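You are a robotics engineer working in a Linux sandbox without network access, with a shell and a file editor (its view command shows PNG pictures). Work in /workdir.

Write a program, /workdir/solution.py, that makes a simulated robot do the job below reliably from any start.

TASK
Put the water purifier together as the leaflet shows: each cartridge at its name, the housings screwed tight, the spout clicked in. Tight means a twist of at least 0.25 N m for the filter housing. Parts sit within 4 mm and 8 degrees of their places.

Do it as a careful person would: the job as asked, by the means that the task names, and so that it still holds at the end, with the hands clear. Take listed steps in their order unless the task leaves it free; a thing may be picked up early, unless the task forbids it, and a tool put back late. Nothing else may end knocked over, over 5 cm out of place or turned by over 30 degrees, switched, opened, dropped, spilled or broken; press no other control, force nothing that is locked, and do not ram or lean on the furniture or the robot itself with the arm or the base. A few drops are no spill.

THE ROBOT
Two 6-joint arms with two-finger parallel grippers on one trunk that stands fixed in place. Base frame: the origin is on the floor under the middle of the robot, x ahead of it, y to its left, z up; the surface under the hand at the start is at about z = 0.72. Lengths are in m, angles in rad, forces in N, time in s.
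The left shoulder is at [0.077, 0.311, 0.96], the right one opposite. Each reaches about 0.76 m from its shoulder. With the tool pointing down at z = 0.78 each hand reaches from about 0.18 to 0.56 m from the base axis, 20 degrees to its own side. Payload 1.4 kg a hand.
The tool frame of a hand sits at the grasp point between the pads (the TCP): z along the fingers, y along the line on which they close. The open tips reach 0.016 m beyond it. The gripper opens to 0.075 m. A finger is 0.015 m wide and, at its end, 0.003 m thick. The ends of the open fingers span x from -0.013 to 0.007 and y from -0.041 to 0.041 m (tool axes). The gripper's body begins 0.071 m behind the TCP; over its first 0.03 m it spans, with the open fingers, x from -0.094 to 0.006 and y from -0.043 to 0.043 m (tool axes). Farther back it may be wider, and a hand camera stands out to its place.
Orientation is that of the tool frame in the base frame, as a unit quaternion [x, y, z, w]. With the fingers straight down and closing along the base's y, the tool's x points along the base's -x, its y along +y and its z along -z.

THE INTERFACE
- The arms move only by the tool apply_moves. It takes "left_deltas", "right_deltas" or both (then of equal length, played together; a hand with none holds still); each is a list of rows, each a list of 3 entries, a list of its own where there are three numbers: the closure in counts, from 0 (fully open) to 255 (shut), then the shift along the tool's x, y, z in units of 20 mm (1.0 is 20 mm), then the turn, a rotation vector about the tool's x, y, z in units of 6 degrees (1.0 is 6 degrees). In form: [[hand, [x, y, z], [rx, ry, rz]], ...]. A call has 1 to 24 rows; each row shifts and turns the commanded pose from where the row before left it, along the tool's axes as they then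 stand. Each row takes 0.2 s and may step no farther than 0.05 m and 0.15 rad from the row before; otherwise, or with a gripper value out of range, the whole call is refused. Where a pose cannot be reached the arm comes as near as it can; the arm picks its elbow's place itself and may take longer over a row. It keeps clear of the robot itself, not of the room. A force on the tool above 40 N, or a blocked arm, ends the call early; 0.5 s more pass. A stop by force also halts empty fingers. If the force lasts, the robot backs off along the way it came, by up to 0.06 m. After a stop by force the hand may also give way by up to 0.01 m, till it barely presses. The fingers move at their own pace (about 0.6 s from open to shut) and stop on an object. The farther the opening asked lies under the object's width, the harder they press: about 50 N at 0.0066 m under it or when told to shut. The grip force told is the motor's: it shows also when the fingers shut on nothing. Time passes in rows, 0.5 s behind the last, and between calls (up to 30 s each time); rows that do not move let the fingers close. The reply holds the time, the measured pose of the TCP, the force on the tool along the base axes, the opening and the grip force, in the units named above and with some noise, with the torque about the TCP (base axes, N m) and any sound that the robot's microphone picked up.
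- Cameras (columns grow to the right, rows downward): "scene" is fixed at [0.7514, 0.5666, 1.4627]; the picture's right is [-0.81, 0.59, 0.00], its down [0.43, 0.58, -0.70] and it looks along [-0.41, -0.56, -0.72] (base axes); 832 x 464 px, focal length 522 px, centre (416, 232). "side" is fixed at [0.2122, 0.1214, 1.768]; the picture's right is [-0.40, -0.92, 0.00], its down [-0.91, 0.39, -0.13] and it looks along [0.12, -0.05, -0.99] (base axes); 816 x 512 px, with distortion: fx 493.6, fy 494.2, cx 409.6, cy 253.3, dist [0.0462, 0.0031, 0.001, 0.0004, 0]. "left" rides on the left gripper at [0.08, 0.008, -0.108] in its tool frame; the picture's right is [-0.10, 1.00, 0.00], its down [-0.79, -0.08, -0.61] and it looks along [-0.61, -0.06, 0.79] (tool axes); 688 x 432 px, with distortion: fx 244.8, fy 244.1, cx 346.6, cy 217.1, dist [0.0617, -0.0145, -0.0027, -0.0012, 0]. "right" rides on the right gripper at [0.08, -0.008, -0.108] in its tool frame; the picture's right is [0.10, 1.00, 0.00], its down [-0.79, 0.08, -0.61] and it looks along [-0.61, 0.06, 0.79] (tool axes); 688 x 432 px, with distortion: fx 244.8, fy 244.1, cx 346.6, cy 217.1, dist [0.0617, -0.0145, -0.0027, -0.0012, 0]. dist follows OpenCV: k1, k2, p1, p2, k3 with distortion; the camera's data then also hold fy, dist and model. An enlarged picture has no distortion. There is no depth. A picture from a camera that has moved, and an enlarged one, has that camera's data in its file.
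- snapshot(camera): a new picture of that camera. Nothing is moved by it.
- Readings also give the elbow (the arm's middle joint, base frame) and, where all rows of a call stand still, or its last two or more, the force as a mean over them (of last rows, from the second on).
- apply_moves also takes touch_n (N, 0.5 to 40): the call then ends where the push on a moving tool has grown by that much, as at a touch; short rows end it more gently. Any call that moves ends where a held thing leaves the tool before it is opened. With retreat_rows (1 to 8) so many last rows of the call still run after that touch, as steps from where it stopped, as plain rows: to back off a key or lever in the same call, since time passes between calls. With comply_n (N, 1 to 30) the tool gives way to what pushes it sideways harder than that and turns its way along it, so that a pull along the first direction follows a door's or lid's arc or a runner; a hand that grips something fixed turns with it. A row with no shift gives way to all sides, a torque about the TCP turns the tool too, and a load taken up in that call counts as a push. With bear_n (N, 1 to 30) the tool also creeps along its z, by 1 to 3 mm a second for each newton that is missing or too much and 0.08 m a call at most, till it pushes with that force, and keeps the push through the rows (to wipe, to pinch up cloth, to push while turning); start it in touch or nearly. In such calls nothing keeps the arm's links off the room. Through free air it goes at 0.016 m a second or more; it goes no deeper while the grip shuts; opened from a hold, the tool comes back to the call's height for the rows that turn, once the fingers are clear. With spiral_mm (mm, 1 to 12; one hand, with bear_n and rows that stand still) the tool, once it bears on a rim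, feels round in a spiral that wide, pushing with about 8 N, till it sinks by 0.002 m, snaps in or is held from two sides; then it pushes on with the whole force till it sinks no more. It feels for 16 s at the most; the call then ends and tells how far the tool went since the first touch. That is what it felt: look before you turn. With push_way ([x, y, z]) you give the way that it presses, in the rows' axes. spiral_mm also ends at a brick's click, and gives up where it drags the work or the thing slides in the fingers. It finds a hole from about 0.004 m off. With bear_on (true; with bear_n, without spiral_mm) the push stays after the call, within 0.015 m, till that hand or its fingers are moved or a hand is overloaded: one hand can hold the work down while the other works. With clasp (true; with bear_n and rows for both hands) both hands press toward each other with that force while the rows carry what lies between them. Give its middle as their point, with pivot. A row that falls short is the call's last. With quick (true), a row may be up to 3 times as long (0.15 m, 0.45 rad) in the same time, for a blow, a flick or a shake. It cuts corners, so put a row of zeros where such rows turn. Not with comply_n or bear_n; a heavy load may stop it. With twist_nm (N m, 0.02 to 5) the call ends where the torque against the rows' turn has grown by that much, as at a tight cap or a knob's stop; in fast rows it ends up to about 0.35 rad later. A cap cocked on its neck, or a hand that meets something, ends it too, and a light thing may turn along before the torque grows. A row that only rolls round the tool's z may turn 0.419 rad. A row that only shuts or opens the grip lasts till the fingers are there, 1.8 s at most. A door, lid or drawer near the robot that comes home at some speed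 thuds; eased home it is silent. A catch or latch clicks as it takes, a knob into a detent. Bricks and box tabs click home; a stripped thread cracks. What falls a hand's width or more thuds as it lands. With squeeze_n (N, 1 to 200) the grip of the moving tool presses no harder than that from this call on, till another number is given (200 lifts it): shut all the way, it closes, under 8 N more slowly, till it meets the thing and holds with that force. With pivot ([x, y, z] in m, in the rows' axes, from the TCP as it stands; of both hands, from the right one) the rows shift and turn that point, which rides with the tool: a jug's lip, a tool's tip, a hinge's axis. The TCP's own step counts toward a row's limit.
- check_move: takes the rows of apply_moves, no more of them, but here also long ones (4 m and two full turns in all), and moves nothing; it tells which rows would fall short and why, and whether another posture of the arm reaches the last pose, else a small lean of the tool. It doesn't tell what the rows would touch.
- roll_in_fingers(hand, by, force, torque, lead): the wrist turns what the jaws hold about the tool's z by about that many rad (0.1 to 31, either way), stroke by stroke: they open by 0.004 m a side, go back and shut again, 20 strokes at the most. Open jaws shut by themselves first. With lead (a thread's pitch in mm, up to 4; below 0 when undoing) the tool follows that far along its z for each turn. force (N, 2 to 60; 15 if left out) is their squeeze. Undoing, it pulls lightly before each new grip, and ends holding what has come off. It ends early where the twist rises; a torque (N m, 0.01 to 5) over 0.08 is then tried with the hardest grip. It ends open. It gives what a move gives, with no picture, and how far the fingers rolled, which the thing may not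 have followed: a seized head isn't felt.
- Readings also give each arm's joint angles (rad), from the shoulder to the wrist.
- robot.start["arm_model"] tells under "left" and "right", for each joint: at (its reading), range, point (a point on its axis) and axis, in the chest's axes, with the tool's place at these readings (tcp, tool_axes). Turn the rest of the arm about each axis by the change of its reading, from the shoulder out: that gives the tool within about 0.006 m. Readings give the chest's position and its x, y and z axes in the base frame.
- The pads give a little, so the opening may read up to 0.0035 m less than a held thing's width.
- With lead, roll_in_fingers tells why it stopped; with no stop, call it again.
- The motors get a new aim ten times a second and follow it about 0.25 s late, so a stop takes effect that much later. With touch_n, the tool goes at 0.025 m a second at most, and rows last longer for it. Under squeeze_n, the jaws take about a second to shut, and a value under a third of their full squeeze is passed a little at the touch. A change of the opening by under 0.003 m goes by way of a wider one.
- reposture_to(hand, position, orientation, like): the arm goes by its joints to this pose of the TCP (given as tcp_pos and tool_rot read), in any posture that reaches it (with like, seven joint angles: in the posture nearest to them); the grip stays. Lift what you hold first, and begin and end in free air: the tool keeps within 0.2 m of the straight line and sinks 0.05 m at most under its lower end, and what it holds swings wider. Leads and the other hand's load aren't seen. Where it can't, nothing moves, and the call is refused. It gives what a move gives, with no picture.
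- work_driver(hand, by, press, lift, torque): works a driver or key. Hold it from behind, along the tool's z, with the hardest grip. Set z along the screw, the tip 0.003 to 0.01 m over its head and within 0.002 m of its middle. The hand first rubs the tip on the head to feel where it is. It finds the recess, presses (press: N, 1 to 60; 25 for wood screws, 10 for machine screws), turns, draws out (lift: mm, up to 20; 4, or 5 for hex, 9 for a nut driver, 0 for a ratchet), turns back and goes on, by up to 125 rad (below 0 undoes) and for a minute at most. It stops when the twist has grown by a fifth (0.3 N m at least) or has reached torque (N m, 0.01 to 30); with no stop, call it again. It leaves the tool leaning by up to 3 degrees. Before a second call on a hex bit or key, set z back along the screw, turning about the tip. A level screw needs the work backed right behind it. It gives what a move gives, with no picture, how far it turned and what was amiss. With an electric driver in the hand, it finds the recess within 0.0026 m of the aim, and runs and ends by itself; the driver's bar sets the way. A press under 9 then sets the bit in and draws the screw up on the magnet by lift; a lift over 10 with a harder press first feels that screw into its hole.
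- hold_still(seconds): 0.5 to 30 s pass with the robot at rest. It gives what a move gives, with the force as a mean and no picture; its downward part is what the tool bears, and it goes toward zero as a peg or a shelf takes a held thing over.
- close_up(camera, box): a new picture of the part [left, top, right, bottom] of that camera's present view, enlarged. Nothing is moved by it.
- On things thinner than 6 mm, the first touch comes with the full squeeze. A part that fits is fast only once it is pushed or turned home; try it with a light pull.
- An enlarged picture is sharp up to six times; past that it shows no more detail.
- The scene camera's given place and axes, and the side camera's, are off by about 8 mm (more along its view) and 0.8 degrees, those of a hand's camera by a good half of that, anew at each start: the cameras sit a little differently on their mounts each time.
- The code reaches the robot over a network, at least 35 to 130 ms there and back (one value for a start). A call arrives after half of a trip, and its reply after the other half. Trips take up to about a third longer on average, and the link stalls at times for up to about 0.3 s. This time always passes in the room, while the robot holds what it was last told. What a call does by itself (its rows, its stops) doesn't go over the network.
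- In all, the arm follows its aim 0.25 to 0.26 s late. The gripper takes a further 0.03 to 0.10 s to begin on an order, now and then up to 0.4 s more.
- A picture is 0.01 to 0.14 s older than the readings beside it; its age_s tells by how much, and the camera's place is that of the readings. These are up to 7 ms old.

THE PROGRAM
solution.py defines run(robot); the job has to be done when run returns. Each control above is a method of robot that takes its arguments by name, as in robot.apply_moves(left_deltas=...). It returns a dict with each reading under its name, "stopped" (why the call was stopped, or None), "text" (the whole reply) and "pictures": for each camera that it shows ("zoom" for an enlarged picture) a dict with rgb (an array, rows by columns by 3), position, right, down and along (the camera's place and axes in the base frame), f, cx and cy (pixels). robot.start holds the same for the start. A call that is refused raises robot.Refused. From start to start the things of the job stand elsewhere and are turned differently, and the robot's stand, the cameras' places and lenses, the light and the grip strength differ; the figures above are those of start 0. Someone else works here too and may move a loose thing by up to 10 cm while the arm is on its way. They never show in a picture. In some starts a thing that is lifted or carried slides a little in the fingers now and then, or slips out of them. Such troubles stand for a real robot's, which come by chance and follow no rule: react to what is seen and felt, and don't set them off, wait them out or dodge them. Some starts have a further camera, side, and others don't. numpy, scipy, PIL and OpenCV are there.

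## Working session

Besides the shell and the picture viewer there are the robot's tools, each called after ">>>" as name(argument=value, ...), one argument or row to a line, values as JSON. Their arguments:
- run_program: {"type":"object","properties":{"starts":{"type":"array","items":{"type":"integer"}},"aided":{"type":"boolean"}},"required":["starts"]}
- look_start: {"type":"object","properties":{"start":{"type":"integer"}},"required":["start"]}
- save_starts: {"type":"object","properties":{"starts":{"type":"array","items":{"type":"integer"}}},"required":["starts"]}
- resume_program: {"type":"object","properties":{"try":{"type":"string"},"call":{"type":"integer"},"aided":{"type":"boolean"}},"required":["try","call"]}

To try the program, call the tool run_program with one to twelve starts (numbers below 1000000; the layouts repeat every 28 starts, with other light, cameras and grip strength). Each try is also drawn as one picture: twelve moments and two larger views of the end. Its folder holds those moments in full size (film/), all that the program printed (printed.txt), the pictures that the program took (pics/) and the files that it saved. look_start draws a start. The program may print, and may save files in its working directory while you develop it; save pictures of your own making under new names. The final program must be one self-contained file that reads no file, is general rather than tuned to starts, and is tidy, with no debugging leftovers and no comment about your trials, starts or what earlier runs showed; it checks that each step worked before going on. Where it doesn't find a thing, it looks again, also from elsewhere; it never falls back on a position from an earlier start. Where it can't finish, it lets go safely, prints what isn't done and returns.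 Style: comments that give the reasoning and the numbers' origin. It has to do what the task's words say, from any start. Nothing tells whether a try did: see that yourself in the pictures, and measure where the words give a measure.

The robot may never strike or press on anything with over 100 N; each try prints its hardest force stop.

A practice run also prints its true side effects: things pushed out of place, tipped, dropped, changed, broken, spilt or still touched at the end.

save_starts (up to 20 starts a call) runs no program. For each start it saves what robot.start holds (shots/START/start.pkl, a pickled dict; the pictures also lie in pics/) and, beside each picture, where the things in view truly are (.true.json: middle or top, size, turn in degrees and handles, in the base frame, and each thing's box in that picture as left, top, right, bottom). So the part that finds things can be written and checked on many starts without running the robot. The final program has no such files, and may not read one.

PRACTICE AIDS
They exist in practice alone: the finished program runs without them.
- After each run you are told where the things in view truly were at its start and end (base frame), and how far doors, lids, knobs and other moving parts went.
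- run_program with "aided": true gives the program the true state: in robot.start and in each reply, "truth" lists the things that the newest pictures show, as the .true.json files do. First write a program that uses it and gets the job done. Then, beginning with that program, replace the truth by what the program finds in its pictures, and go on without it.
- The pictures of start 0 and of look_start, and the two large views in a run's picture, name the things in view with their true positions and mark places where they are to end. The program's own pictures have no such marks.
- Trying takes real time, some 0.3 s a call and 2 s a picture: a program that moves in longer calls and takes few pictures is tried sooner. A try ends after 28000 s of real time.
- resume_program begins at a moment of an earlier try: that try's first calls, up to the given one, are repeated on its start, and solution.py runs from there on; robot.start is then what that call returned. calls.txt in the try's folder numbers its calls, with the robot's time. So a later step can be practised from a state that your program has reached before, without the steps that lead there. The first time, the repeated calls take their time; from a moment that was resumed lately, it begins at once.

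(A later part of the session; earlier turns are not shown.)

```bash
cd /workdir; cat src/82_hands.py src/87_carry.py src/88_fit.py
```

```text
# ---------------------------------------------------------------- moving

def lookout(side, bearing, out, yaw):
    """A tool pose above everything on the table: bearing (degrees outwards) and distance from the
    shoulder, and the hand's yaw. Far out the arm keeps this height only with the hand tilted."""
    swung = about_z(math.radians(bearing) * side)
    rot = swung @ about_y(-np.interp(out, [0.2, 0.3, 0.42], [0.05, 0.1, 0.26])) @ hand_axes(math.radians(yaw) * side)
    return pose(rot, shoulder(side) + swung @ [out, 0, 0.05])


PARKED = (25, 0.27, 0)
# Heights above which a hand clears the parts on the table, and a carried part the boards.
OVER_PARTS, OVER_BOARDS = TABLE + 0.16, TABLE + 0.065


class Hands(Eyes):
    """Takes the hands to things without touching others."""

    def obstacles(self, arm, *but, parked=False):
        """All that is in an arm's way; the other arm is where it is now, or where it parks."""
        blocks = self.fixtures + [one for part, at in self.known(*but) if part.holder is not arm
                                  for one in part.shape.blocks(at)]
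        for other in self.arms:
            if other is not arm:
                q = self.chart.joints(other.side, lookout(other.side, *PARKED)) if parked else other.q
                centres, radii = arm_balls(other.side, q, WHOLE_HAND, self.chart)
                blocks += [block(pose(at=at), 0, 0, -radius, radius, radius) for at, radius in zip(centres, radii)]
        return blocks

    def held_by(self, arm):
        return next((part for part in self.parts if part.holder is arm), None)

    def clearance(self, arm, q, on_tool, blocks):
        """Least gap for each of a stack of joint readings; the boards count as a floor."""
        centres, radii = arm_balls(arm.side, q, on_tool, self.chart)
        floor = np.full(len(radii), TABLE + 0.024)
        floor[:2 * len(FINGER_BALLS)] = floor[2 * len(FINGER_BALLS) + len(BODY_BALLS):] = TABLE
        least = np.minimum(gaps(centres, radii, blocks), centres[..., 2] - radii - floor).min(-1)
        # The robot keeps clear of itself by its motors' readings, not by where the hand truly is.
        return np.minimum(least, gaps(*arm_balls(arm.side, q, on_tool), TRUNK).min(-1))

    def travel(self, arm, goal, opening=None):
        """Go to a tool pose through free air: up, across, and down."""
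        held = self.held_by(arm)
        on_tool = hand_balls(max(arm.opening, opening or 0))
        if held:
            on_tool = np.vstack([on_tool, held.carried_balls()])
        clearance = functools.partial(self.clearance, arm, on_tool=on_tool, blocks=self.obstacles(arm))

        def upwards(tool):
            balls = moved_balls(tool, on_tool)
            need = (OVER_BOARDS if held else OVER_PARTS) - (balls[:, 2] - balls[:, 3]).min()
            count = 1 + max(0, round(need / 0.03)) * (length((self.tool(arm) - goal)[:3, 3]) > 0.06)
            q = self.chart.joints(arm.side, shifted(tool, np.outer(np.arange(count) * 0.03, Z)))
            gap = clearance(q)
            free = (leeway(q) > 0.05) & (gap > min(gap[0], 0.015) - 0.003)
            return list(q[:1 + np.append(free[1:], False).argmin()])

        up, down = upwards(self.tool(arm)), upwards(goal)
        if leeway(down[0]) < 0:
            raise Trouble("a place is out of reach")
        way = up[1:] + find_way(clearance, up[-1], down[-1]) + down[-2::-1]
        note("travel", arm.name, len(up), len(way), len(down), goal[:3, 3])
        if opening is not None:
            arm.ask_opening(opening)
        arm.follow(way)

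    def park(self, arm):
        goal = lookout(arm.side, *PARKED)
        if length((self.tool(arm) - goal)[:3, 3]) > 0.06:
            self.travel(arm, goal)

    def make_room(self, arm):
        for other in self.arms:
            if other is not arm:
                self.park(other)

    def glide(self, arm, goals, pace=0.012, **options):
        """Go to a tool pose, or through a stack of them, along straight lines."""
        tools = [self.tool(arm)]
        for goal in np.reshape(goals, (-1, 4, 4)):
            start, step = tools[-1], difference(goal, tools[-1])
            count = 1 + int(max(length(step[3:]) / 0.02, length(step[:3]) / 0.12))
            tools += [nudged(start, step * (k + 1) / count) for k in range(count)]
        path = self.chart.joints(arm.side, np.array(tools[1:]))
        if leeway(path).min() < min(-0.1, leeway(arm.q)) or (path < LOW).any() or (path > HIGH).any():
            raise Trouble("a place is out of reach")
        arm.follow(list(path), pace, **options)

    def settle(self, arm, goal, point, way, tolerance, tries=12):
        """Bring a point of the tool exactly to where the goal pose has it."""
        step = difference(goal, self.tool(arm))
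        if length(carry(goal, point) - carry(self.tool(arm), point)) > 0.008 or length(step[:3]) > 0.05:
            self.glide(arm, goal, 0.006)
        before = carry(self.tool(arm), point) - carry(goal, point)
        calls = len(self.link.robot.log)
        arm.settle(self.chart.joints(arm.side, goal), point, way, tolerance, tries)
        note("settle", before * 1e3, "->", (carry(self.tool(arm), point) - carry(goal, point)) * 1e3,
             np.degrees(difference(self.tool(arm), goal)[:3]), len(self.link.robot.log) - calls)

    def over(self, part, place, height=0.0):
        """The tool pose that has the held part on the axis of this pose, and this high above it."""
        now = self.where(part)
        return pose(swing(now[:3, 2], place[:3, 2]) @ now[:3, :3], place[:3, 3] + Z * height) @ inverse(part.in_hand)


# ---------------------------------------------------------------- carrying

def about_place(at, radius, *heights):
    """Points around the axis of a pose."""
    return carry(at, np.vstack([circle(radius, height, 1)[0] for height in heights]))


class Porter(Planner):
    """Picks parts up, brings them to their places and sets them down."""

    def go_to_work(self, arm, tool, opening=None):
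        self.tried = [(arm, self.chart.joints(arm.side, tool))]
        self.make_room(arm)
        self.travel(arm, tool, opening)
        arm.resync()

    def come_near(self, arm, part, tool, spare=0.016):
        """Bring the open hand to its stand-off from a tool pose at the part; returns the shift."""
        at = self.where(part)
        way = self.approaches(arm, part, at, tool[None])[1][0]
        if self.strain(arm, part, at, tool[None], (0, way / 2), spare + 0.004)[0] == np.inf:
            spare = 0.009
        self.go_to_work(arm, shifted(tool, way), part.grip.width + spare)
        return way

    def close_in(self, arm, tool, way):
        self.glide(arm, shifted(tool, unit(way) * 0.012))
        self.glide(arm, tool, 0.004)
        # Few tries: the hand may be touching something, and the fingers make up for what is left.
        self.settle(arm, tool, np.zeros(3), unit(way), 0.001, 5)

    def grips(self, arm, part):
        """The pads give, so the opening reads up to 0.0035 m less than the width."""
        return abs(arm.opening - part.grip.width + 0.001) < 0.0035

    def close_on(self, arm, part, squeeze):
        """Returns whether the fingers have the part; if not, they open again."""
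        arm.set_opening(0, squeeze)
        note("gripped", part.name, arm.opening, arm.reading("finger_force"))
        if self.grips(arm, part):
            return True
        # Too wide, they have met a flange or a board under the place; too narrow, they were above it.
        part.trim = np.clip(part.trim + math.copysign(0.0015, arm.opening - part.grip.width), -0.003, 0.003)
        arm.set_opening(min(max(arm.opening, part.grip.width) + 0.012, FULL_OPENING))
        return False

    def inspect(self, arm, part):
        """Look at a loose part from close by. Returns whether it lies as was thought."""
        before = part.mark.pose
        rivals, axis = part.rivals(before), 1 if part is self.spout else 2
        view = self.picture(arm, np.vstack([corners(part.shape, at, 0.03) for at in [before] + rivals[::4]]))
        rivals = [at for at in rivals if at[:3, axis] @ before[:3, axis] < 0.95]
        if rivals:
            share, mark, _ = self.examine([view], part, rivals)
            if share > max(part.shape.plain - 0.1, self.examine([view], part, [before])[0] + 0.08):
                part.mark = mark
        seen = self.observe(view, part)
        view.forget()
        if not seen:
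            part.mark = None
            raise Trouble(f"the {part.name} is not where it was")
        self.chart.solve()
        return length(self.offset(part, before)) < 0.012 and length((part.mark.pose - before)[:3, axis]) < 0.2

    def offset(self, part, place):
        return (self.where(part) - place)[:3, 3]

    def lift(self, arm, part, least=0.0):
        """Take the held part straight up, off whatever it stands in or over."""
        at = self.where(part)
        tops = [where[2, 3] + other.shape.height for other, where in self.known(part, self.base)
                if length(self.offset(part, where)[:2]) < 0.015]
        rise = max(least, max(tops + [TABLE + BASE.peg_top]) + 0.01 - at[2, 3] if at[2, 2] > 0.9 else 0)
        if rise > 0:
            self.glide(arm, shifted(self.tool(arm), Z * rise))

    def pick(self, plan):
        """Grasp a part as planned and lift it, unless it lies otherwise or the fingers miss it."""
        arm, part = plan.arm, plan.part
        way = self.come_near(arm, part, self.where(part) @ plan.take)
        as_thought = self.inspect(arm, part) if part.mark else not self.base_moved(arm)
        if not as_thought:
            return
        at = self.where(part)
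        self.close_in(arm, shifted(at @ plan.take, Z * part.trim), way)
        if not self.close_on(arm, part, part.grip.squeeze):
            self.shunned += self.tried
            part.mark = part.mark and resting(part.shape, at, 0.005)
            self.back_off(arm, part)
            return
        in_hand = inverse(self.tool(arm)) @ at @ plan.turned
        # The pads have pushed the part to the middle, and turned all but the thin ring square to them.
        pinch = Z * carry(part.grip.holds[plan.hold], part.grip.pad)[2]
        square = np.eye(3) if part.shape is RING else swing(in_hand[:3, 2], unit(in_hand[:3, 2] * [1, 0, 1]))
        part.in_hand = pose(square @ in_hand[:3, :3], carry(in_hand, pinch) * [1, 0, 1]) @ pose(at=-pinch)
        part.holder, part.hold, part.origin, part.grasp, part.mark = arm, plan.hold, at, part.in_hand, None
        if part is self.spout:
            part.shape = SPOUT_FOOT
        elif stands(at) and part.shape is not RING:
            self.vacated.append((*at[:2, 3], part.shape.radius + 0.012))
        self.lift(arm, part, LIFT)

    def unhand(self, part):
        part.holder = None
        if part is self.spout:
            part.shape = STORED_SPOUT if part.seat is None else SPOUT

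    def let_go(self, arm, part, at):
        """Open the hand and take it away from a part that rests at this pose."""
        arm.set_opening(part.grip.width + 0.011)
        self.unhand(part)
        part.mark = resting(part.shape, at, 0.003)
        self.back_off(arm, part)

    def back_off(self, arm, part):
        tool = self.tool(arm)
        self.glide(arm, shifted(tool, self.approaches(arm, part, self.where(part), tool[None])[1][0]), 0.01)

    def set_down(self, arm, part, place, put):
        sunk = max((place - put @ part.in_hand)[2, 3], 0)
        self.go_to_work(arm, shifted(put, Z * (LIFT + sunk)))
        self.find_held(arm, part)
        self.glide(arm, self.over(part, place, 0.016), 0.008)
        # A board may lie under it: the soft joints make up for its 0.008 m.
        self.glide(arm, self.over(part, place, -0.003), 0.003)
        note("set down", part.name, (self.where(part) - place)[:3, 3] * 1e3, np.array(arm.reading("wrist_force")))
        arm.relax()
        self.let_go(arm, part, self.where(part))

    def base_moved(self, arm):
        """Check on the base: from where the hand is, and if it does not show there, from above."""
        before, views = self.base.mark.pose, []
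        seen = self.look(arm, None, [self.base])
        while not seen and len(views) < 3:
            views.append(self.peer(about_place(before, 0.2, 0), views))
            seen = self.find_base(views)
        for view in views:
            view.forget()
        if not seen:
            raise Trouble("the base is not where it was")
        step = difference(self.base.mark.pose, before)
        return length(step[3:]) > 0.015 or length(step[:3]) > 0.1

    def find_held(self, arm, part):
        """Look for the held part where it was taken, and else all round the fingers."""
        top = min(part.shape.height, 0.1)
        return any(self.look(arm, about_place(self.where(part), part.shape.radius + margin, -margin, top + margin), [part], True)
                   for margin in (0.012, 0.04))

    def check_held(self, arm, part):
        """A part that has slid by 15 mm or pivoted by 17 degrees has to be taken afresh."""
        if self.find_held(arm, part):
            moved = part.grip.holds[part.hold] @ part.in_hand
            if part is self.spout or moved[2, 2] > 0.955 and abs(moved[2, 3]) < 0.015:
                return
        raise Trouble(f"the {part.name} has slipped in the fingers")

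    def porch(self, arm, part, hover):
        """A tool pose beside this one over the base, from which a housing that has slid down in the
        fingers is seen before it can sweep the plug off."""
        turns = np.add.outer([0, 0.5, -0.5], [math.pi / 2, -math.pi / 2]).ravel()
        shifts = about_z(turns) @ self.base.mark.pose[:3, 0] * 0.075
        at, tools, balls = hover @ part.in_hand, np.array([hover] * len(turns)), part.carried_balls()
        gap = gaps(carry(shifted(tools, shifts), balls[:, :3]), balls[:, 3], self.obstacles(arm, parked=True)).min(1)
        costs = (self.strain(arm, part, at, tools, (shifts, shifts / 2)) + 2 * abs(np.cos(turns))
                 + 8 * np.linalg.norm(self.offset(part, at) - shifts, axis=1) + np.where(gap > -0.025, -40 * gap, np.inf))
        note("PORCH", costs)
        return shifted(hover, shifts[costs.argmin()]) if costs.min() < np.inf else hover

    def fetch(self, parts, seat, rise):
        """Get one of these like parts into a hand, by rise over a seat on the base (a housing: beside
        that place; the spout: perhaps turned). Returns the arm and the part."""
        for _ in range(10):
            held = [part for part in parts if part.holder]
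            plan = self.plan(held or parts, self.base.mark.pose @ seat, rise)
            arm, part, hover = plan.arm, plan.part, shifted(plan.put, Z * rise)
            if not held:
                self.pick(plan)
            if part.holder and not plan.to_goal and part is not self.spout:
                self.set_down(arm, part, plan.place, plan.put)
            elif part.holder:
                stop = self.porch(arm, part, hover) if part.shape is HOUSING else hover
                self.go_to_work(arm, stop)
                if not self.base_moved(arm):
                    if length((self.tool(arm) - stop)[:3, 3]) > 0.025:
                        self.go_to_work(arm, stop)
                    self.check_held(arm, part)
                    return arm, part
        raise Trouble(f"the {parts[0].name} does not get to its place")


# ---------------------------------------------------------------- fitting the parts

def at_height(seat, height):
    return pose(seat[:3, :3], [*seat[:2, 3], height])


class Fitter(Porter):
    """Puts parts on and into the base. Seats and entries are poses on the thing that takes the part."""

    def align(self, arm, part, anchor, entry, height, tolerance, top):
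        """Hold the part this high over an entry of the anchor; returns how high it is. Each picture
        shows both, up to top over the part's foot, so the arm's own errors drop out.

        The thin spout is aimed along the arc on which the shoulder alone lowers it, since no other
        joint has to break loose on that way.
        """
        for _ in range(8):
            place, way = self.where(anchor) @ entry, arm.fall(part.in_hand[:3, 3]) if part is self.spout else -Z
            way = way / -way[2]
            self.settle(arm, self.over(part, shifted(place, -way * height)), part.in_hand[:3, 3], unit(way), 0.7 * tolerance)
            seen = self.look(arm, about_place(place, 0.034, -0.005, height + top), [part, anchor])
            if anchor not in seen and not self.look(arm, None, [anchor]):
                raise Trouble(f"the {anchor.name} is not where it was")
            off = self.offset(part, self.where(anchor) @ entry)
            miss = length(off + way * off[2])
            note("ALIGN", part.name, (off + way * off[2])[:2] * 1e3, off[2] * 1e3, np.degrees(self.where(part)[:2, 2]), len(seen))
            if miss < tolerance and abs(off[2] - height) < 0.0022:
                break
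        if miss > 2 * tolerance + 0.0005:
            raise Trouble(f"the {part.name} does not come to rest over its place")
        return off[2]

    def push(self, arm, part, place, depth, **options):
        """Aim the held part this far below a pose; returns how deep it got. The joints are soft
        (0.35 N a mm), so a part that meets a rim is pressed with a few newtons only."""
        self.glide(arm, self.over(part, place, -depth), 0.003, **options)
        note("PUSH", part.name, depth, self.offset(part, place) * 1e3, np.array(arm.reading("wrist_force")))
        return -self.offset(part, place)[2]

    def insert(self, arm, part, anchor, entry, depth, tolerance, top):
        """Push the held part home, depth below the entry.

        Aimed 12 mm in, a part that stands on the rim reads as under 7 mm in and one that has entered
        as over 9. On the rim it creeps towards the shoulder, so most tries aim a little farther out.
        """
        beyond = np.zeros(3)
        for out in (0.0002, 0.0012, 0, 0.002, -0.001, 0.001, 0, -0.002):
            aside = beyond + out * unit((self.where(part)[:3, 3] - shoulder(arm.side)) * [1, 1, 0])
            aim = shifted(entry, aside @ self.where(anchor)[:3, :3])
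            height = self.align(arm, part, anchor, aim, 0.003, tolerance, top)
            if part is self.spout:
                arm.dip((height + 0.004) / -arm.fall(part.in_hand[:3, 3])[2])
            rim = at_height(self.where(part), (self.where(anchor) @ aim)[2, 3])
            if self.push(arm, part, rim, 0.012) > 0.0075:
                for force in (None, -4 * Z):
                    if self.push(arm, part, at_height(self.where(part), rim[2, 3]), depth + 0.001, force=force) > depth - 0.0025:
                        return
            else:
                beyond = self.depth_error(arm, part, anchor, entry, top)
            self.push(arm, part, at_height(self.where(part), rim[2, 3]), -0.005)
        raise Trouble(f"the {part.name} does not go in")

    def depth_error(self, arm, part, anchor, entry, top):
        """The camera is least sure of how far away a part is. If one that stands on the rim seems
        to be under it (by more than the chamfer's 1.5 mm), it is seen that much too far away."""
        arm.relax()
        self.look(arm, about_place(self.where(anchor) @ entry, 0.034, -0.005, top), [part, anchor])
        under = -self.offset(part, self.where(anchor) @ entry)[2] - 0.0015
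        sight = self.offset(part, self.tool(arm) @ self.chart.on_hand(self.lenses[arm]))
        note("UNDER", under * 1e3, self.offset(part, self.where(anchor) @ entry) * 1e3)
        return unit(sight) * np.clip(under, -0.003, 0.006)

    def find_at(self, part, seat, arm=None):
        """Look for a part at a seat: with this arm where it is, then from above until the part is
        seen to sit there. Its mark tells what was found."""
        # Meanwhile it counts as seated, for it may hide the base and be in an arm's way.
        views, before, part.seat, part.mark = [], part.seat, seat, None
        try:
            while len(views) < 3 and not (part.mark and self.sits(part, seat)):
                points = corners(part.shape, self.base.mark.pose @ seat, 0.015)
                views.append(self.picture(arm, points) if arm and not views else self.peer(points, views))
                self.spot(views[-1], part, part.shape.plain - 0.06 - 0.04 * len(views))
        finally:
            part.seat = before

    def spot(self, view, part, least):
        """Bring the base and a part at its seat up to date, if this share of its outline shows."""
        if self.observe(view, self.base):
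            self.chart.solve()
        if part.mark:
            self.observe(view, part)
        else:
            place = self.where(part)
            share, mark, fits = self.examine([view], part, part.rivals(place) if part.shape is RING else [place])
            if share > least:
                part.mark = mark
                self.chart.add(view, mark, fits[0][1])
        self.chart.solve()
        view.forget()

    def release(self, arm, part, seat):
        self.let_go(arm, part, self.base.mark.pose @ seat)
        # Only a view from above tells which way the spout's arch points.
        self.find_at(part, seat, None if part is self.spout else arm)

    def sits(self, part, seat):
        """The task allows 4 mm and 8 degrees. A plug has up to 2.8 mm of play, with its cartridge's.
        A housing that has stayed on the neck's rim is 3.5 mm or more off at half its height."""
        off = inverse(self.base.mark.pose @ seat) @ part.mark.pose
        note("SITS", part.name, off[:3, 3] * 1e3, np.degrees(off[:2, 2]), math.degrees(heading(off[:3, 0])))
        if part is self.spout:
            return abs(heading(off[:3, 0])) < math.radians(3)
        aside = length(carry(off, HOUSING.middle * (part.shape is HOUSING))[:2])
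        wide, high = {PLUG: (0.0035, 0.0025), HOUSING: (0.0024, 0.0035)}.get(part.shape, (0.0025, 0.0025))
        return aside < wide and abs(off[2, 3]) < high and off[2, 2] > 0.9976

    def fitted_at(self, parts, seat):
        return next((part for part in parts if part.seat is not None and length((part.seat - seat)[:2, 3]) < 0.02), None)

    def amiss_at(self, parts, seat):
        """Those of these parts that are in a hand, or at the seat without being fitted."""
        return [part for part in parts if part.holder or part.mark and length(self.offset(part, self.base.mark.pose @ seat)[:2]) < 0.04]

    def put_ring(self, rings, seat):
        """The ring has 0.6 mm of play and wedges when pushed, so it is let fall from just over the rim."""
        rim = at_height(seat, BASE.neck_top)
        arm, part = self.fetch(rings, shifted(rim, Z * 0.002), 0.025)
        self.align(arm, part, self.base, rim, 0.003, 0.0003, 0.012)
        self.release(arm, part, seat)

    def put_cartridge(self, cartridges, seat):
        arm, part = self.fetch(cartridges, seat, 0.04)
        self.insert(arm, part, self.base, at_height(seat, BASE.peg_top), BASE.peg_top - CARTRIDGE_SEAT, 0.0006, 0.04)
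        arm.relax()
        self.release(arm, part, seat)

    def put_plug(self, plugs, seat):
        """The plug is aimed at the cartridge's own top, which has 1.4 mm of play on the base."""
        arm, part = self.fetch(plugs, seat, 0.03)
        host = self.fitted_at(self.cartridges, seat)
        host.mark = resting(host.shape, self.where(host), 0.002, 0.0003)
        try:
            top = host.shape.height
            self.insert(arm, part, host, pose(at=Z * top), CARTRIDGE_SEAT + top - PLUG_SEAT, 0.0004, 0.03)
            host.seat = inverse(self.base.mark.pose) @ host.mark.pose
        finally:
            host.mark = None
        arm.relax()
        self.release(arm, part, seat)

    def check_plug(self, seat):
        """A plug lies loose in its cartridge, and cannot be seen once the housing is on."""
        plug = self.fitted_at(self.plugs, seat)
        self.find_at(plug, plug.seat)
        seen, plug.mark = plug.mark, None
        if not seen:
            plug.seat = None
            raise Trouble("an end plug has come off its cartridge")

    def put_housing(self, housings, seat):
        """First over the plug, where there is 5 mm of play, then exactly over the neck. A push would
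        drift onto the rim, so it is let fall the last 5 mm."""
        if not self.amiss_at(housings, seat):
            self.check_plug(seat)
        rim, above = at_height(seat, BASE.neck_top), PLUG_SEAT + PLUG.height + 0.016
        arm, part = self.fetch(housings, at_height(seat, 0.04), above - 0.04)
        self.settle(arm, self.over(part, self.base.mark.pose @ rim, above - BASE.neck_top), part.in_hand[:3, 3], Z, 0.002)
        self.check_held(arm, part)
        self.settle(arm, self.over(part, self.base.mark.pose @ rim, above - BASE.neck_top), part.in_hand[:3, 3], Z, 0.001)
        for height in (0.07, 0.012):
            if self.push(arm, part, self.base.mark.pose @ rim, -height) < -height - 0.008:
                raise Trouble("the housing does not go over its cartridge")
        self.align(arm, part, self.base, rim, 0.003, 0.0008, 0.14)
        self.release(arm, part, seat)

    def put_spout(self, seat):
        """The catch also keeps it from turning. Where no hand can take it from its block to stand
        square, it first goes in turned, and is then drawn out and put in again with a new hold."""
        if self.where(self.spout) is None:
            raise Trouble("the spout is not to be seen")
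        arm, part = self.fetch([self.spout], seat, 0.04)
        self.link.heard, part.seat = "", seat @ pose(about_z(self.yaw_on_base(part)))
        self.insert(arm, part, self.base, at_height(seat, BASE.socket_top), BASE.socket_top - SPOUT_SEAT, 0.0006, 0.1)
        self.click_in(arm)
        part.seat = seat @ pose(about_z(self.yaw_on_base(part)))
        try:
            self.release(arm, part, part.seat)
            part.seat = seat @ pose(about_z(self.yaw_on_base(part)))
            note("SPOUT YAW", math.degrees(self.yaw_on_base(part)))
        finally:
            part.mark = None

    def spout_is_in(self):
        """Its heading is seen to about 2 degrees, which leaves 5.5 of the 8 that are allowed."""
        spout = self.spout
        return spout.seat is not None and not spout.holder and self.clicked() and abs(self.yaw_on_base(spout)) < math.radians(5.5)

    def clicked(self):
        """The spout's catch snaps as it takes and pops as it lets go."""
        return self.link.heard.rfind("snap") > self.link.heard.rfind("pop")

    def click_in(self, arm):
        """Press harder and harder until the catch snaps; past 12 N the spout pivots in the fingers."""
        for force in (4, 8, 12):
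            if not self.clicked():
                self.glide(arm, shifted(self.tool(arm), -0.002 * Z), 0.003, force=-force * Z)
                note("CLICK", force, self.clicked(), np.array(arm.reading("wrist_force")))
        arm.relax()
        if not self.clicked():
            raise Trouble("the spout does not click in")

    def yaw_on_base(self, part):
        return heading((inverse(self.base.mark.pose) @ self.where(part))[:3, 0])

    def install(self, parts, seat, put):
        """Have one of these like parts put at the seat, and see it there."""
        lost = [part for part in self.missing() if part in parts]
        if lost:
            # It may have slipped into its place, where a survey does not look.
            self.find_at(lost[0], seat)
        for attempt in range(5):
            loose = [part for part in parts if part.mark or part.holder]
            # A part that is in the hand, or amiss at the seat, has to be dealt with first.
            first = self.amiss_at(parts, seat)[:1]
            if first and first[0].mark and self.sits(first[0], seat):
                first[0].seat, first[0].mark = seat, None
                return
            if not first and (attempt or not loose):
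                raise Trouble(f"the {parts[0].name} is not to be seen")
            if attempt < 4:
                put(first or loose, seat)
        raise Trouble(f"the {parts[0].name} does not sit right")
```

```bash
cd /workdir; cat src/89_turn.py src/90_job.py src/86_plan.py
```

```text
# ---------------------------------------------------------------- turning fitted parts

STEP = math.radians(10)
# Twists (N m) with a margin over the 0.25 that is asked; the reading is good to about 0.05.
ENOUGH, FIRM = 0.31, 0.4


class Orbit:
    """The way of a hand round the axis of a fitted part, by one hold; spin 0 is the part's seat."""

    def __init__(self, job, arm, part, hold):
        self.job, self.arm, self.part, self.hold, self.spin = job, arm, part, hold, None
        self.seat = part.seat

    def tool(self, spin):
        return self.job.base.mark.pose @ self.seat @ pose(about_z(spin)) @ self.hold

    def enter(self, spin):
        """Bring the open hand round the part."""
        job, self.spin = self.job, spin
        way = job.come_near(self.arm, self.part, self.tool(spin), 0.013)
        near = job.tool(self.arm)
        if job.base_moved(self.arm):
            raise Trouble("the base has been moved")
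        if length((job.tool(self.arm) - near)[:3, 3]) > 0.025:
            way = job.come_near(self.arm, self.part, self.tool(spin), 0.013)
        job.close_in(self.arm, self.tool(spin), way)

    def go(self, spin, pace, **options):
        spins = np.linspace(self.spin, spin, 2 + int(abs(spin - self.spin) / STEP))[1:]
        try:
            self.job.glide(self.arm, self.tool(spins), pace, **options)
        finally:
            self.spin = spin + difference(self.job.tool(self.arm), self.tool(spin))[2]

    def close(self, squeeze):
        if not self.job.close_on(self.arm, self.part, squeeze):
            raise Trouble(f"the fingers missed the {self.part.name}")

    def open(self):
        self.arm.relax()
        self.arm.set_opening(self.part.grip.width + 0.013)


class Turner(Fitter):
    """Screws the housings down."""

    def longest_stroke(self, part):
        """The orbit that needs the fewest strokes with the least strain: its highest and lowest spin,
        and the spin at which the hand comes and goes."""
        for self.brush in (0, 0.004):
            holding, coming, _ = self.table(part, self.where(part), SPINS, (0,), 0.013)
            choices = []
            for arm, hold, spin in zip(*np.nonzero(np.isfinite(coming))):
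                costs = np.roll(holding[arm, hold], -spin)
                ahead, behind = (np.append(side < 2, False).argmin() for side in (costs[1:], costs[:0:-1]))
                strain = np.append(costs[:ahead + 1], costs[len(costs) - behind:]).mean() + part.grip.costs[hold]
                choices.append((12 / (ahead + behind + 0.01) + strain + abs(part.grip.leans[hold]) + 0.1 * coming[arm, hold, spin],
                                arm, hold, STEP * (spin + np.array([ahead, -behind, 0]))))
            if choices and min(choices)[0] < 12:
                cost, arm, hold, spins = min(choices)
                note("ORBIT", self.arms[arm].name, math.degrees(part.grip.leans[hold]), part.grip.costs[hold], np.degrees(spins), cost)
                return Orbit(self, self.arms[arm], part, part.grip.holds[hold]), *spins
        raise Trouble("no hand can turn the housing")

    def twist(self, arm):
        return arm.reading("torque")[2]

    def stroke(self, orbit, end):
        """Turn clockwise, bearing down lightly, to the end or until it gets stiff. Returns whether it did.

        With a squeeze of 30 N the pads slip at about 0.55 N m, well before the thread can strip.
        """
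        part, spin, stiff = orbit.part, orbit.spin, False
        # A housing that is due to be tight gets short strokes, so that the base is never spun round.
        end = max(end, spin - max((3.15 - part.turns) * 2 * math.pi, 0.4))
        orbit.close(30)
        while spin > end + 0.03 and not stiff:
            # The thread has three turns; near their end the twist is felt after each short step.
            step = min(np.clip((2.9 - part.turns) * 2 * math.pi, 0.2, 1.35), spin - end)
            spin, part.turns = spin - step, part.turns + step / (2 * math.pi)
            orbit.go(spin, 0.02, force=-(3 if part.turns < 2.9 else 5) * Z, rest=1)
            note("turn", math.degrees(orbit.spin), np.array(orbit.arm.reading("torque")), np.array(orbit.arm.reading("wrist_force")), orbit.arm.opening)
            # A free housing reads up to 0.16 N m.
            stiff = self.twist(orbit.arm) > 0.28
        orbit.open()
        return stiff

    def test_twist(self, orbit):
        """The twist that the housing stands, tried up to FIRM. The joints' friction shows in the
        torque, so the same turn is first made with open fingers. Bearing down keeps the base still."""
        orbit.go(orbit.spin - 0.08, 0.006)
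        idle, start, most = self.twist(orbit.arm), orbit.spin, 0
        orbit.close(45)
        for angle in (0.04, 0.06, 0.08, 0.1, 0.12, 0.14):
            if most < FIRM:
                orbit.go(start - angle, 0.006, force=-6 * Z)
                most = max(most, self.twist(orbit.arm) - idle)
                note("TIGHT?", angle, math.degrees(orbit.spin - start), idle, np.array(orbit.arm.reading("torque")), np.array(orbit.arm.reading("wrist_force")))
        orbit.open()
        return most

    def tighten(self, seat):
        """Tight is a housing that stands the twist FIRM once or ENOUGH twice, or takes the base along."""
        part = self.fitted_at(self.housings, seat)
        orbit, start, end, door = self.longest_stroke(part)
        orbit.enter(door)
        stiff, proofs, most, before = False, 0, part.turns + 4.2, self.base.mark.pose
        while proofs < 2 and part.turns < most:
            orbit.go(start, 0.02)
            self.look(orbit.arm, None, [self.base])
            if part.turns < 2.5:
                before = self.base.mark.pose
            if stiff or part.turns > 3.14:
                twist = self.test_twist(orbit)
                proofs += (twist > ENOUGH) + (twist > FIRM) + 2 * (difference(before, self.base.mark.pose)[2] > 0.2)
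            if proofs < 2:
                stiff = self.stroke(orbit, end)
                note("STROKE", part.turns * 360, stiff)
        orbit.go(door, 0.02)
        self.back_off(orbit.arm, part)
        if proofs < 2:
            raise Trouble("the housing does not get tight")
        part.seat = at_height(part.seat, HOUSING_SEAT)
        self.find_at(part, part.seat, orbit.arm)
        # Where it does not show, the count of its turns has to tell.
        part.tight = length(self.offset(part, self.base.mark.pose @ part.seat)) < 0.0045 if part.mark else part.turns > 2.7
        part.mark = None
        if not part.tight:
            raise Trouble("the housing is stiff but not down on its seal")




# ---------------------------------------------------------------- the job

class Job(Turner):
    def to_do(self):
        """The leaflet's steps that are left; within each, the neck that is hardest to reach comes first."""
        def reach(neck):
            return min(length(carry(self.base.mark.pose, [*BASE.necks[neck], 0]) - shoulder(side)) for side in SIDE.values())

        necks = sorted(range(3), key=reach, reverse=True) if self.base.mark else range(3)
        steps = [] if self.bare is not None else [("find the parts", self.survey)]
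        for height, put in ((RING_SEAT, self.put_ring), (CARTRIDGE_SEAT, self.put_cartridge),
                            (PLUG_SEAT, self.put_plug), (THREAD_START, self.put_housing)):
            for neck in necks:
                # The labels read sediment, carbon, mineral, towards the socket.
                parts = {RING_SEAT: self.rings, CARTRIDGE_SEAT: self.cartridges[neck:neck + 1],
                         PLUG_SEAT: self.plugs, THREAD_START: self.housings}[height]
                seat = upright(*BASE.necks[neck], height)
                fitted = self.fitted_at(parts, seat)
                if not fitted:
                    steps.append((f"fit the {parts[0].name} at neck {neck + 1}", self.install, parts, seat, put))
                if parts is self.housings and not (fitted and fitted.tight):
                    steps.append((f"tighten the housing at neck {neck + 1}", self.tighten, seat))
        if not self.spout_is_in():
            steps.append(("click the spout in, arch to the front", self.put_spout, upright(*BASE.socket, SPOUT_SEAT)))
        return steps

    def free_hands(self):
        """Set down what the hands still hold, and open them. The spout cannot stand, so it is kept."""
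        for arm in self.arms:
            part = self.held_by(arm)
            if part and not self.grips(arm, part):
                self.unhand(part)
            elif part:
                self.lift(arm, part)
                if part is not self.spout:
                    plan = self.plan([part])
                    self.set_down(arm, part, plan.place, plan.put)
            if not self.held_by(arm) and arm.closure == 255:
                arm.relax()
                arm.set_opening(arm.opening + 0.013)

    def attempt(self, mishaps, step, *arguments):
        """Do a step; after mishaps, first free the hands and take stock if need be. Returns whether it worked."""
        try:
            if mishaps and self.bare is not None:
                self.free_hands()
                if (self.missing() or mishaps > 1) and not self.spout.holder:
                    self.survey()
            step(*arguments)
        except Trouble as trouble:
            print(f"Mishap: {trouble}.")
            note("TROUBLE", str(trouble))
            self.shunned += self.tried
            return False
        self.tried, self.shunned = [], []
        return True

    def put_spout_back(self):
        arm, part = self.spout.holder, self.spout
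        if arm:
            self.travel(arm, part.origin @ pose(at=Z * LIFT) @ inverse(part.in_hand))
            self.push(arm, part, part.origin, 0.001)
            self.let_go(arm, part, part.origin)

    def leave(self):
        for step in (self.free_hands, self.put_spout_back, *(functools.partial(self.park, arm) for arm in self.arms)):
            try:
                step()
            except Trouble as trouble:
                print(f"While clearing away: {trouble}.")

    def work(self):
        tries, mishaps = collections.Counter(), 0
        while self.to_do():
            name, *step = self.to_do()[0]
            tries[name] += 1
            if tries[name] > 6:
                break
            note("=====", name, self.link.readings["time_s"])
            mishaps = 0 if self.attempt(mishaps, *step) else mishaps + 1
        self.leave()
        left = "; ".join(step[0] for step in self.to_do())
        print(f"Not done: {left}." if left else "The purifier is put together.")


def run(robot):
    Job(Link(robot)).work()


# ---------------------------------------------------------------- planning

# One carry: the part is taken with the tool at take (in the part's frame), counts from then on as
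# turned, is held by its grip's hold of that number, and goes to the pose place with the tool at put.
Carry = collections.namedtuple("Carry", "cost part arm take turned hold place put to_goal")
END_OVER_END = pose(about_x(math.pi), Z * 0.1)
LIFT, SET_DOWN_COST = 0.04, 1.2


class Planner(Survey):
    """Chooses arm and hold, and a place to set a part down where one hold cannot do it all."""

    # How far (m) the fingers may brush what is next to a part.
    brush = 0.0

    def around(self, arm, part, at):
        """The obstacles of a hand that holds the part at this pose. What the part stands in or on
        is no wider than the part, so it is not in the fingers' way."""
        return [(frame, sizes) for frame, sizes in self.obstacles(arm, part, parked=True)
                if sizes[0] or length((frame - at)[:2, 3]) > 0.008]

    def strain(self, arm, part, at, tools, shifts=(0,), spare=0.008):
        """For a stack of tool poses at a part, the cost of going through these shifts of them with
        the fingers this much wider than the part."""
        on_tool, blocks = hand_balls(part.grip.width + spare), self.around(arm, part, at)
        costs = np.zeros(len(tools))
        for by in shifts:
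            alive = np.flatnonzero(np.isfinite(costs))
            if len(alive):
                q = self.chart.joints(arm.side, shifted(tools, by)[alive])
                # Postures near one in which an attempt has failed cost more, so that the next one differs.
                shun = sum(np.exp(-((q - old) ** 2).sum(1) / 0.15) for other, old in self.shunned if other is arm)
                costs[alive] = np.maximum(costs[alive], shun + ease(q, self.clearance(arm, q, on_tool, blocks) + self.brush))
        # Beyond the sides of the work place lie other people's things, so the wrist had better stay high there.
        _, y, z = carry(tools, [-0.044, 0, -0.13]).T
        return costs + 2 * ((abs(y) > 0.52) & (z < TABLE + 0.14))

    def blindness(self, part, at, tools):
        """The cost of having a fitted part between the camera and the foot of this one."""
        blocks = [one for other, where in self.known(part) if other.seat is not None and length((where - at)[:2, 3]) > 0.02
                  for one in other.shape.blocks(where)]
        foot, cameras = at[:3, 3] + Z * 0.015, carry(tools, [0.08, 0, -0.108])
        lines = foot + np.linspace(0.1, 0.8, 8)[:, None] * (cameras - foot)[..., None, :]
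        return 1.5 * np.clip(1 - gaps(lines, np.zeros(8), blocks).min(-1) / 0.01, 0, 2)

    def approaches(self, arm, part, at, tools):
        """The open hand comes and goes along its fingers or upright: the cost and the shift of the better way."""
        ways = np.array([-tools[:, :3, 2], np.tile(Z, (len(tools), 1))]) * part.grip.stand_off
        costs = np.array([self.strain(arm, part, at, tools, (way, way / 2)) for way in ways])
        return costs.min(0), ways[(costs[1] < costs[0] - 0.1).astype(int), np.arange(len(tools))]

    def table(self, part, at, spins, shifts, spare=0.008):
        """For each arm, hold and spin of the part about its axis: the cost of holding it there and
        after these shifts, and the cost of getting there. Also the tool poses."""
        tools = at @ spins @ part.grip.holds[:, None]
        holding, coming = np.full((2, 2, *tools.shape[:2]), np.inf)
        for k, arm in enumerate(self.arms):
            alive = (leeway(backward(arm.side, tools)) > 0) & (tools[..., 2, 2] < 0.1) & (abs(tools[..., 2, 1]) < 0.7)
            holding[k, alive] = self.strain(arm, part, at, tools[alive], shifts, spare)
            alive = np.isfinite(holding[k])
            coming[k, alive] = self.approaches(arm, part, at, tools[alive])[0]
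        return holding, coming, tools

    def options(self, part, at, rise=LIFT, fitting=False):
        """For each arm and hold, the cost and the tool pose of the best way to have the part at this
        pose and to take it straight up by rise."""
        *costs, tools = self.table(part, at, SPINS[:1] if part is self.spout else SPINS, (0, Z * rise, Z * rise / 2))
        # Fingers that close on a slant roll a lying part away.
        costs = np.maximum(*costs) + 3 * tools[..., 2, 1] ** 2
        if fitting:
            costs += part.grip.fitting_costs[:, None] + self.blindness(part, at, tools)
        return costs.min(2) + part.grip.costs, tools[np.arange(len(tools)), costs.argmin(2)]

    def spots(self, room, count):
        """Places on the table that are flat and free within this radius, spread over the work space."""
        grid = Grid(0.004)
        free = self.bare.copy()
        for x, y, radius in self.vacated:
            free = np.maximum(free, radius - np.hypot(grid.x - x, grid.y - y))
        flat = (free > room) & (grid.x > 0.22) & (grid.x < 0.6) & (abs(grid.y) < 0.45)
        if not flat.any():
            return []
        points = np.column_stack([grid.x[flat], grid.y[flat], np.full(flat.sum(), TABLE + 0.01)])
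        blocks = self.fixtures + TRUNK + [one for part, at in self.known() if not part.holder
                                          for one in part.shape.blocks(at)]
        gap = gaps(points, np.zeros(len(points)), blocks, 0.1) - room
        merit = np.minimum(free[flat] - room, 0.02) + 0.3 * gap - 0.06 * np.hypot(points[:, 0] - 0.33, points[:, 1])
        merit[gap < 0.005] = -np.inf
        chosen = []
        while len(chosen) < count and merit.max() > -np.inf:
            chosen.append(points[merit.argmax()] * [1, 1, 0])
            merit[np.hypot(*(points - chosen[-1])[:, :2].T) < 0.06] = -np.inf
        return chosen

    def rests(self, part, lying):
        """Poses in which the part could be set down, each with its options."""
        if lying and len(part.tilts) == 1:
            return []
        if part is self.spout:
            # It stands nowhere but in its socket, where it can wait turned.
            poses = self.base.mark.pose @ upright(*BASE.socket, SPOUT_SEAT) @ SPINS[1:]
            return [(at, *self.options(part, at, fitting=True)) for at in poses]
        if lying:
            poses = [shifted(part.shape.stance(math.radians(part.tilts[1]), yaw, TABLE), spot)
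                     for spot in self.spots(max(0.6 * part.shape.reach, 0.025), 4) for yaw in np.arange(8) * math.pi / 4]
        else:
            poses = [upright(x, y, TABLE) for x, y, _ in self.spots(part.shape.radius + 0.008, 12)]
        return [(at, *self.options(part, at)) for at in poses]

    def starts(self, part):
        """The ways to take a part: its frame's turn, and for each arm and hold the cost and the tool's pose."""
        if part.holder:
            costs = np.full((2, len(part.grip.holds)), np.inf)
            costs[self.arms.index(part.holder), part.hold] = 0
            return [(np.eye(4), costs, np.array([part.grip.holds] * 2))]
        at, found = self.where(part), []
        for turned in (np.eye(4), END_OVER_END)[:1 + (part in self.cartridges)]:
            costs, tools = self.options(part, at @ turned)
            found.append((turned, costs, inverse(at) @ tools))
        return found

    def easiest(self, parts, goal, rise):
        kind = parts[0]
        starts = [(part, *start) for part in parts for start in self.starts(part) if np.isfinite(start[1]).any()]
        # An end is a pose, for each arm and hold the cost from there on and the tool's pose, and whether it is the goal.
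        final = [] if goal is None else [(goal, *self.options(kind, goal, rise, fitting=True), True)]
        best, rests, ends = None, [], final
        for lying, good in ((None, 2.4), (False, 7), (True, 0)):
            if lying is not None:
                rests += self.rests(kind, lying) if starts else []
                for _ in range(3):
                    onward = np.min([costs for _, costs, _, _ in ends], 0) if final else None
                    ends = final + [(at, costs + SET_DOWN_COST + ((costs + onward).min() if final else 0), tools, False)
                                    for at, costs, tools in rests]
            for (part, turned, taking, takes), (place, putting, puts, to_goal) in itertools.product(starts, ends):
                total = taking + putting
                arm, hold = np.unravel_index(total.argmin(), total.shape)
                if total[arm, hold] < (best.cost if best else np.inf):
                    best = Carry(total[arm, hold], part, self.arms[arm], takes[arm, hold], turned, hold,
                                 place, puts[arm, hold], to_goal)
            if best and best.cost < good:
                break
        return best

    def plan(self, parts, goal=None, rise=LIFT):
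        """The first carry of the easiest way to get one of these like parts to a pose, or else to any
        place of rest."""
        for self.brush in (0, 0.004, 0.008):
            best = self.easiest(parts, goal, rise)
            if best:
                note("PLAN", best.part.name, best.cost, best.arm.name, math.degrees(best.part.grip.leans[best.hold]),
                     best.to_goal, best.place[:3, 3], round(math.degrees(heading((inverse(self.base.mark.pose) @ best.place)[:3, 0]))), best.place[2, 2], self.brush)
                return best
        raise Trouble(f"no hand can take the {parts[0].name} to its place")
```

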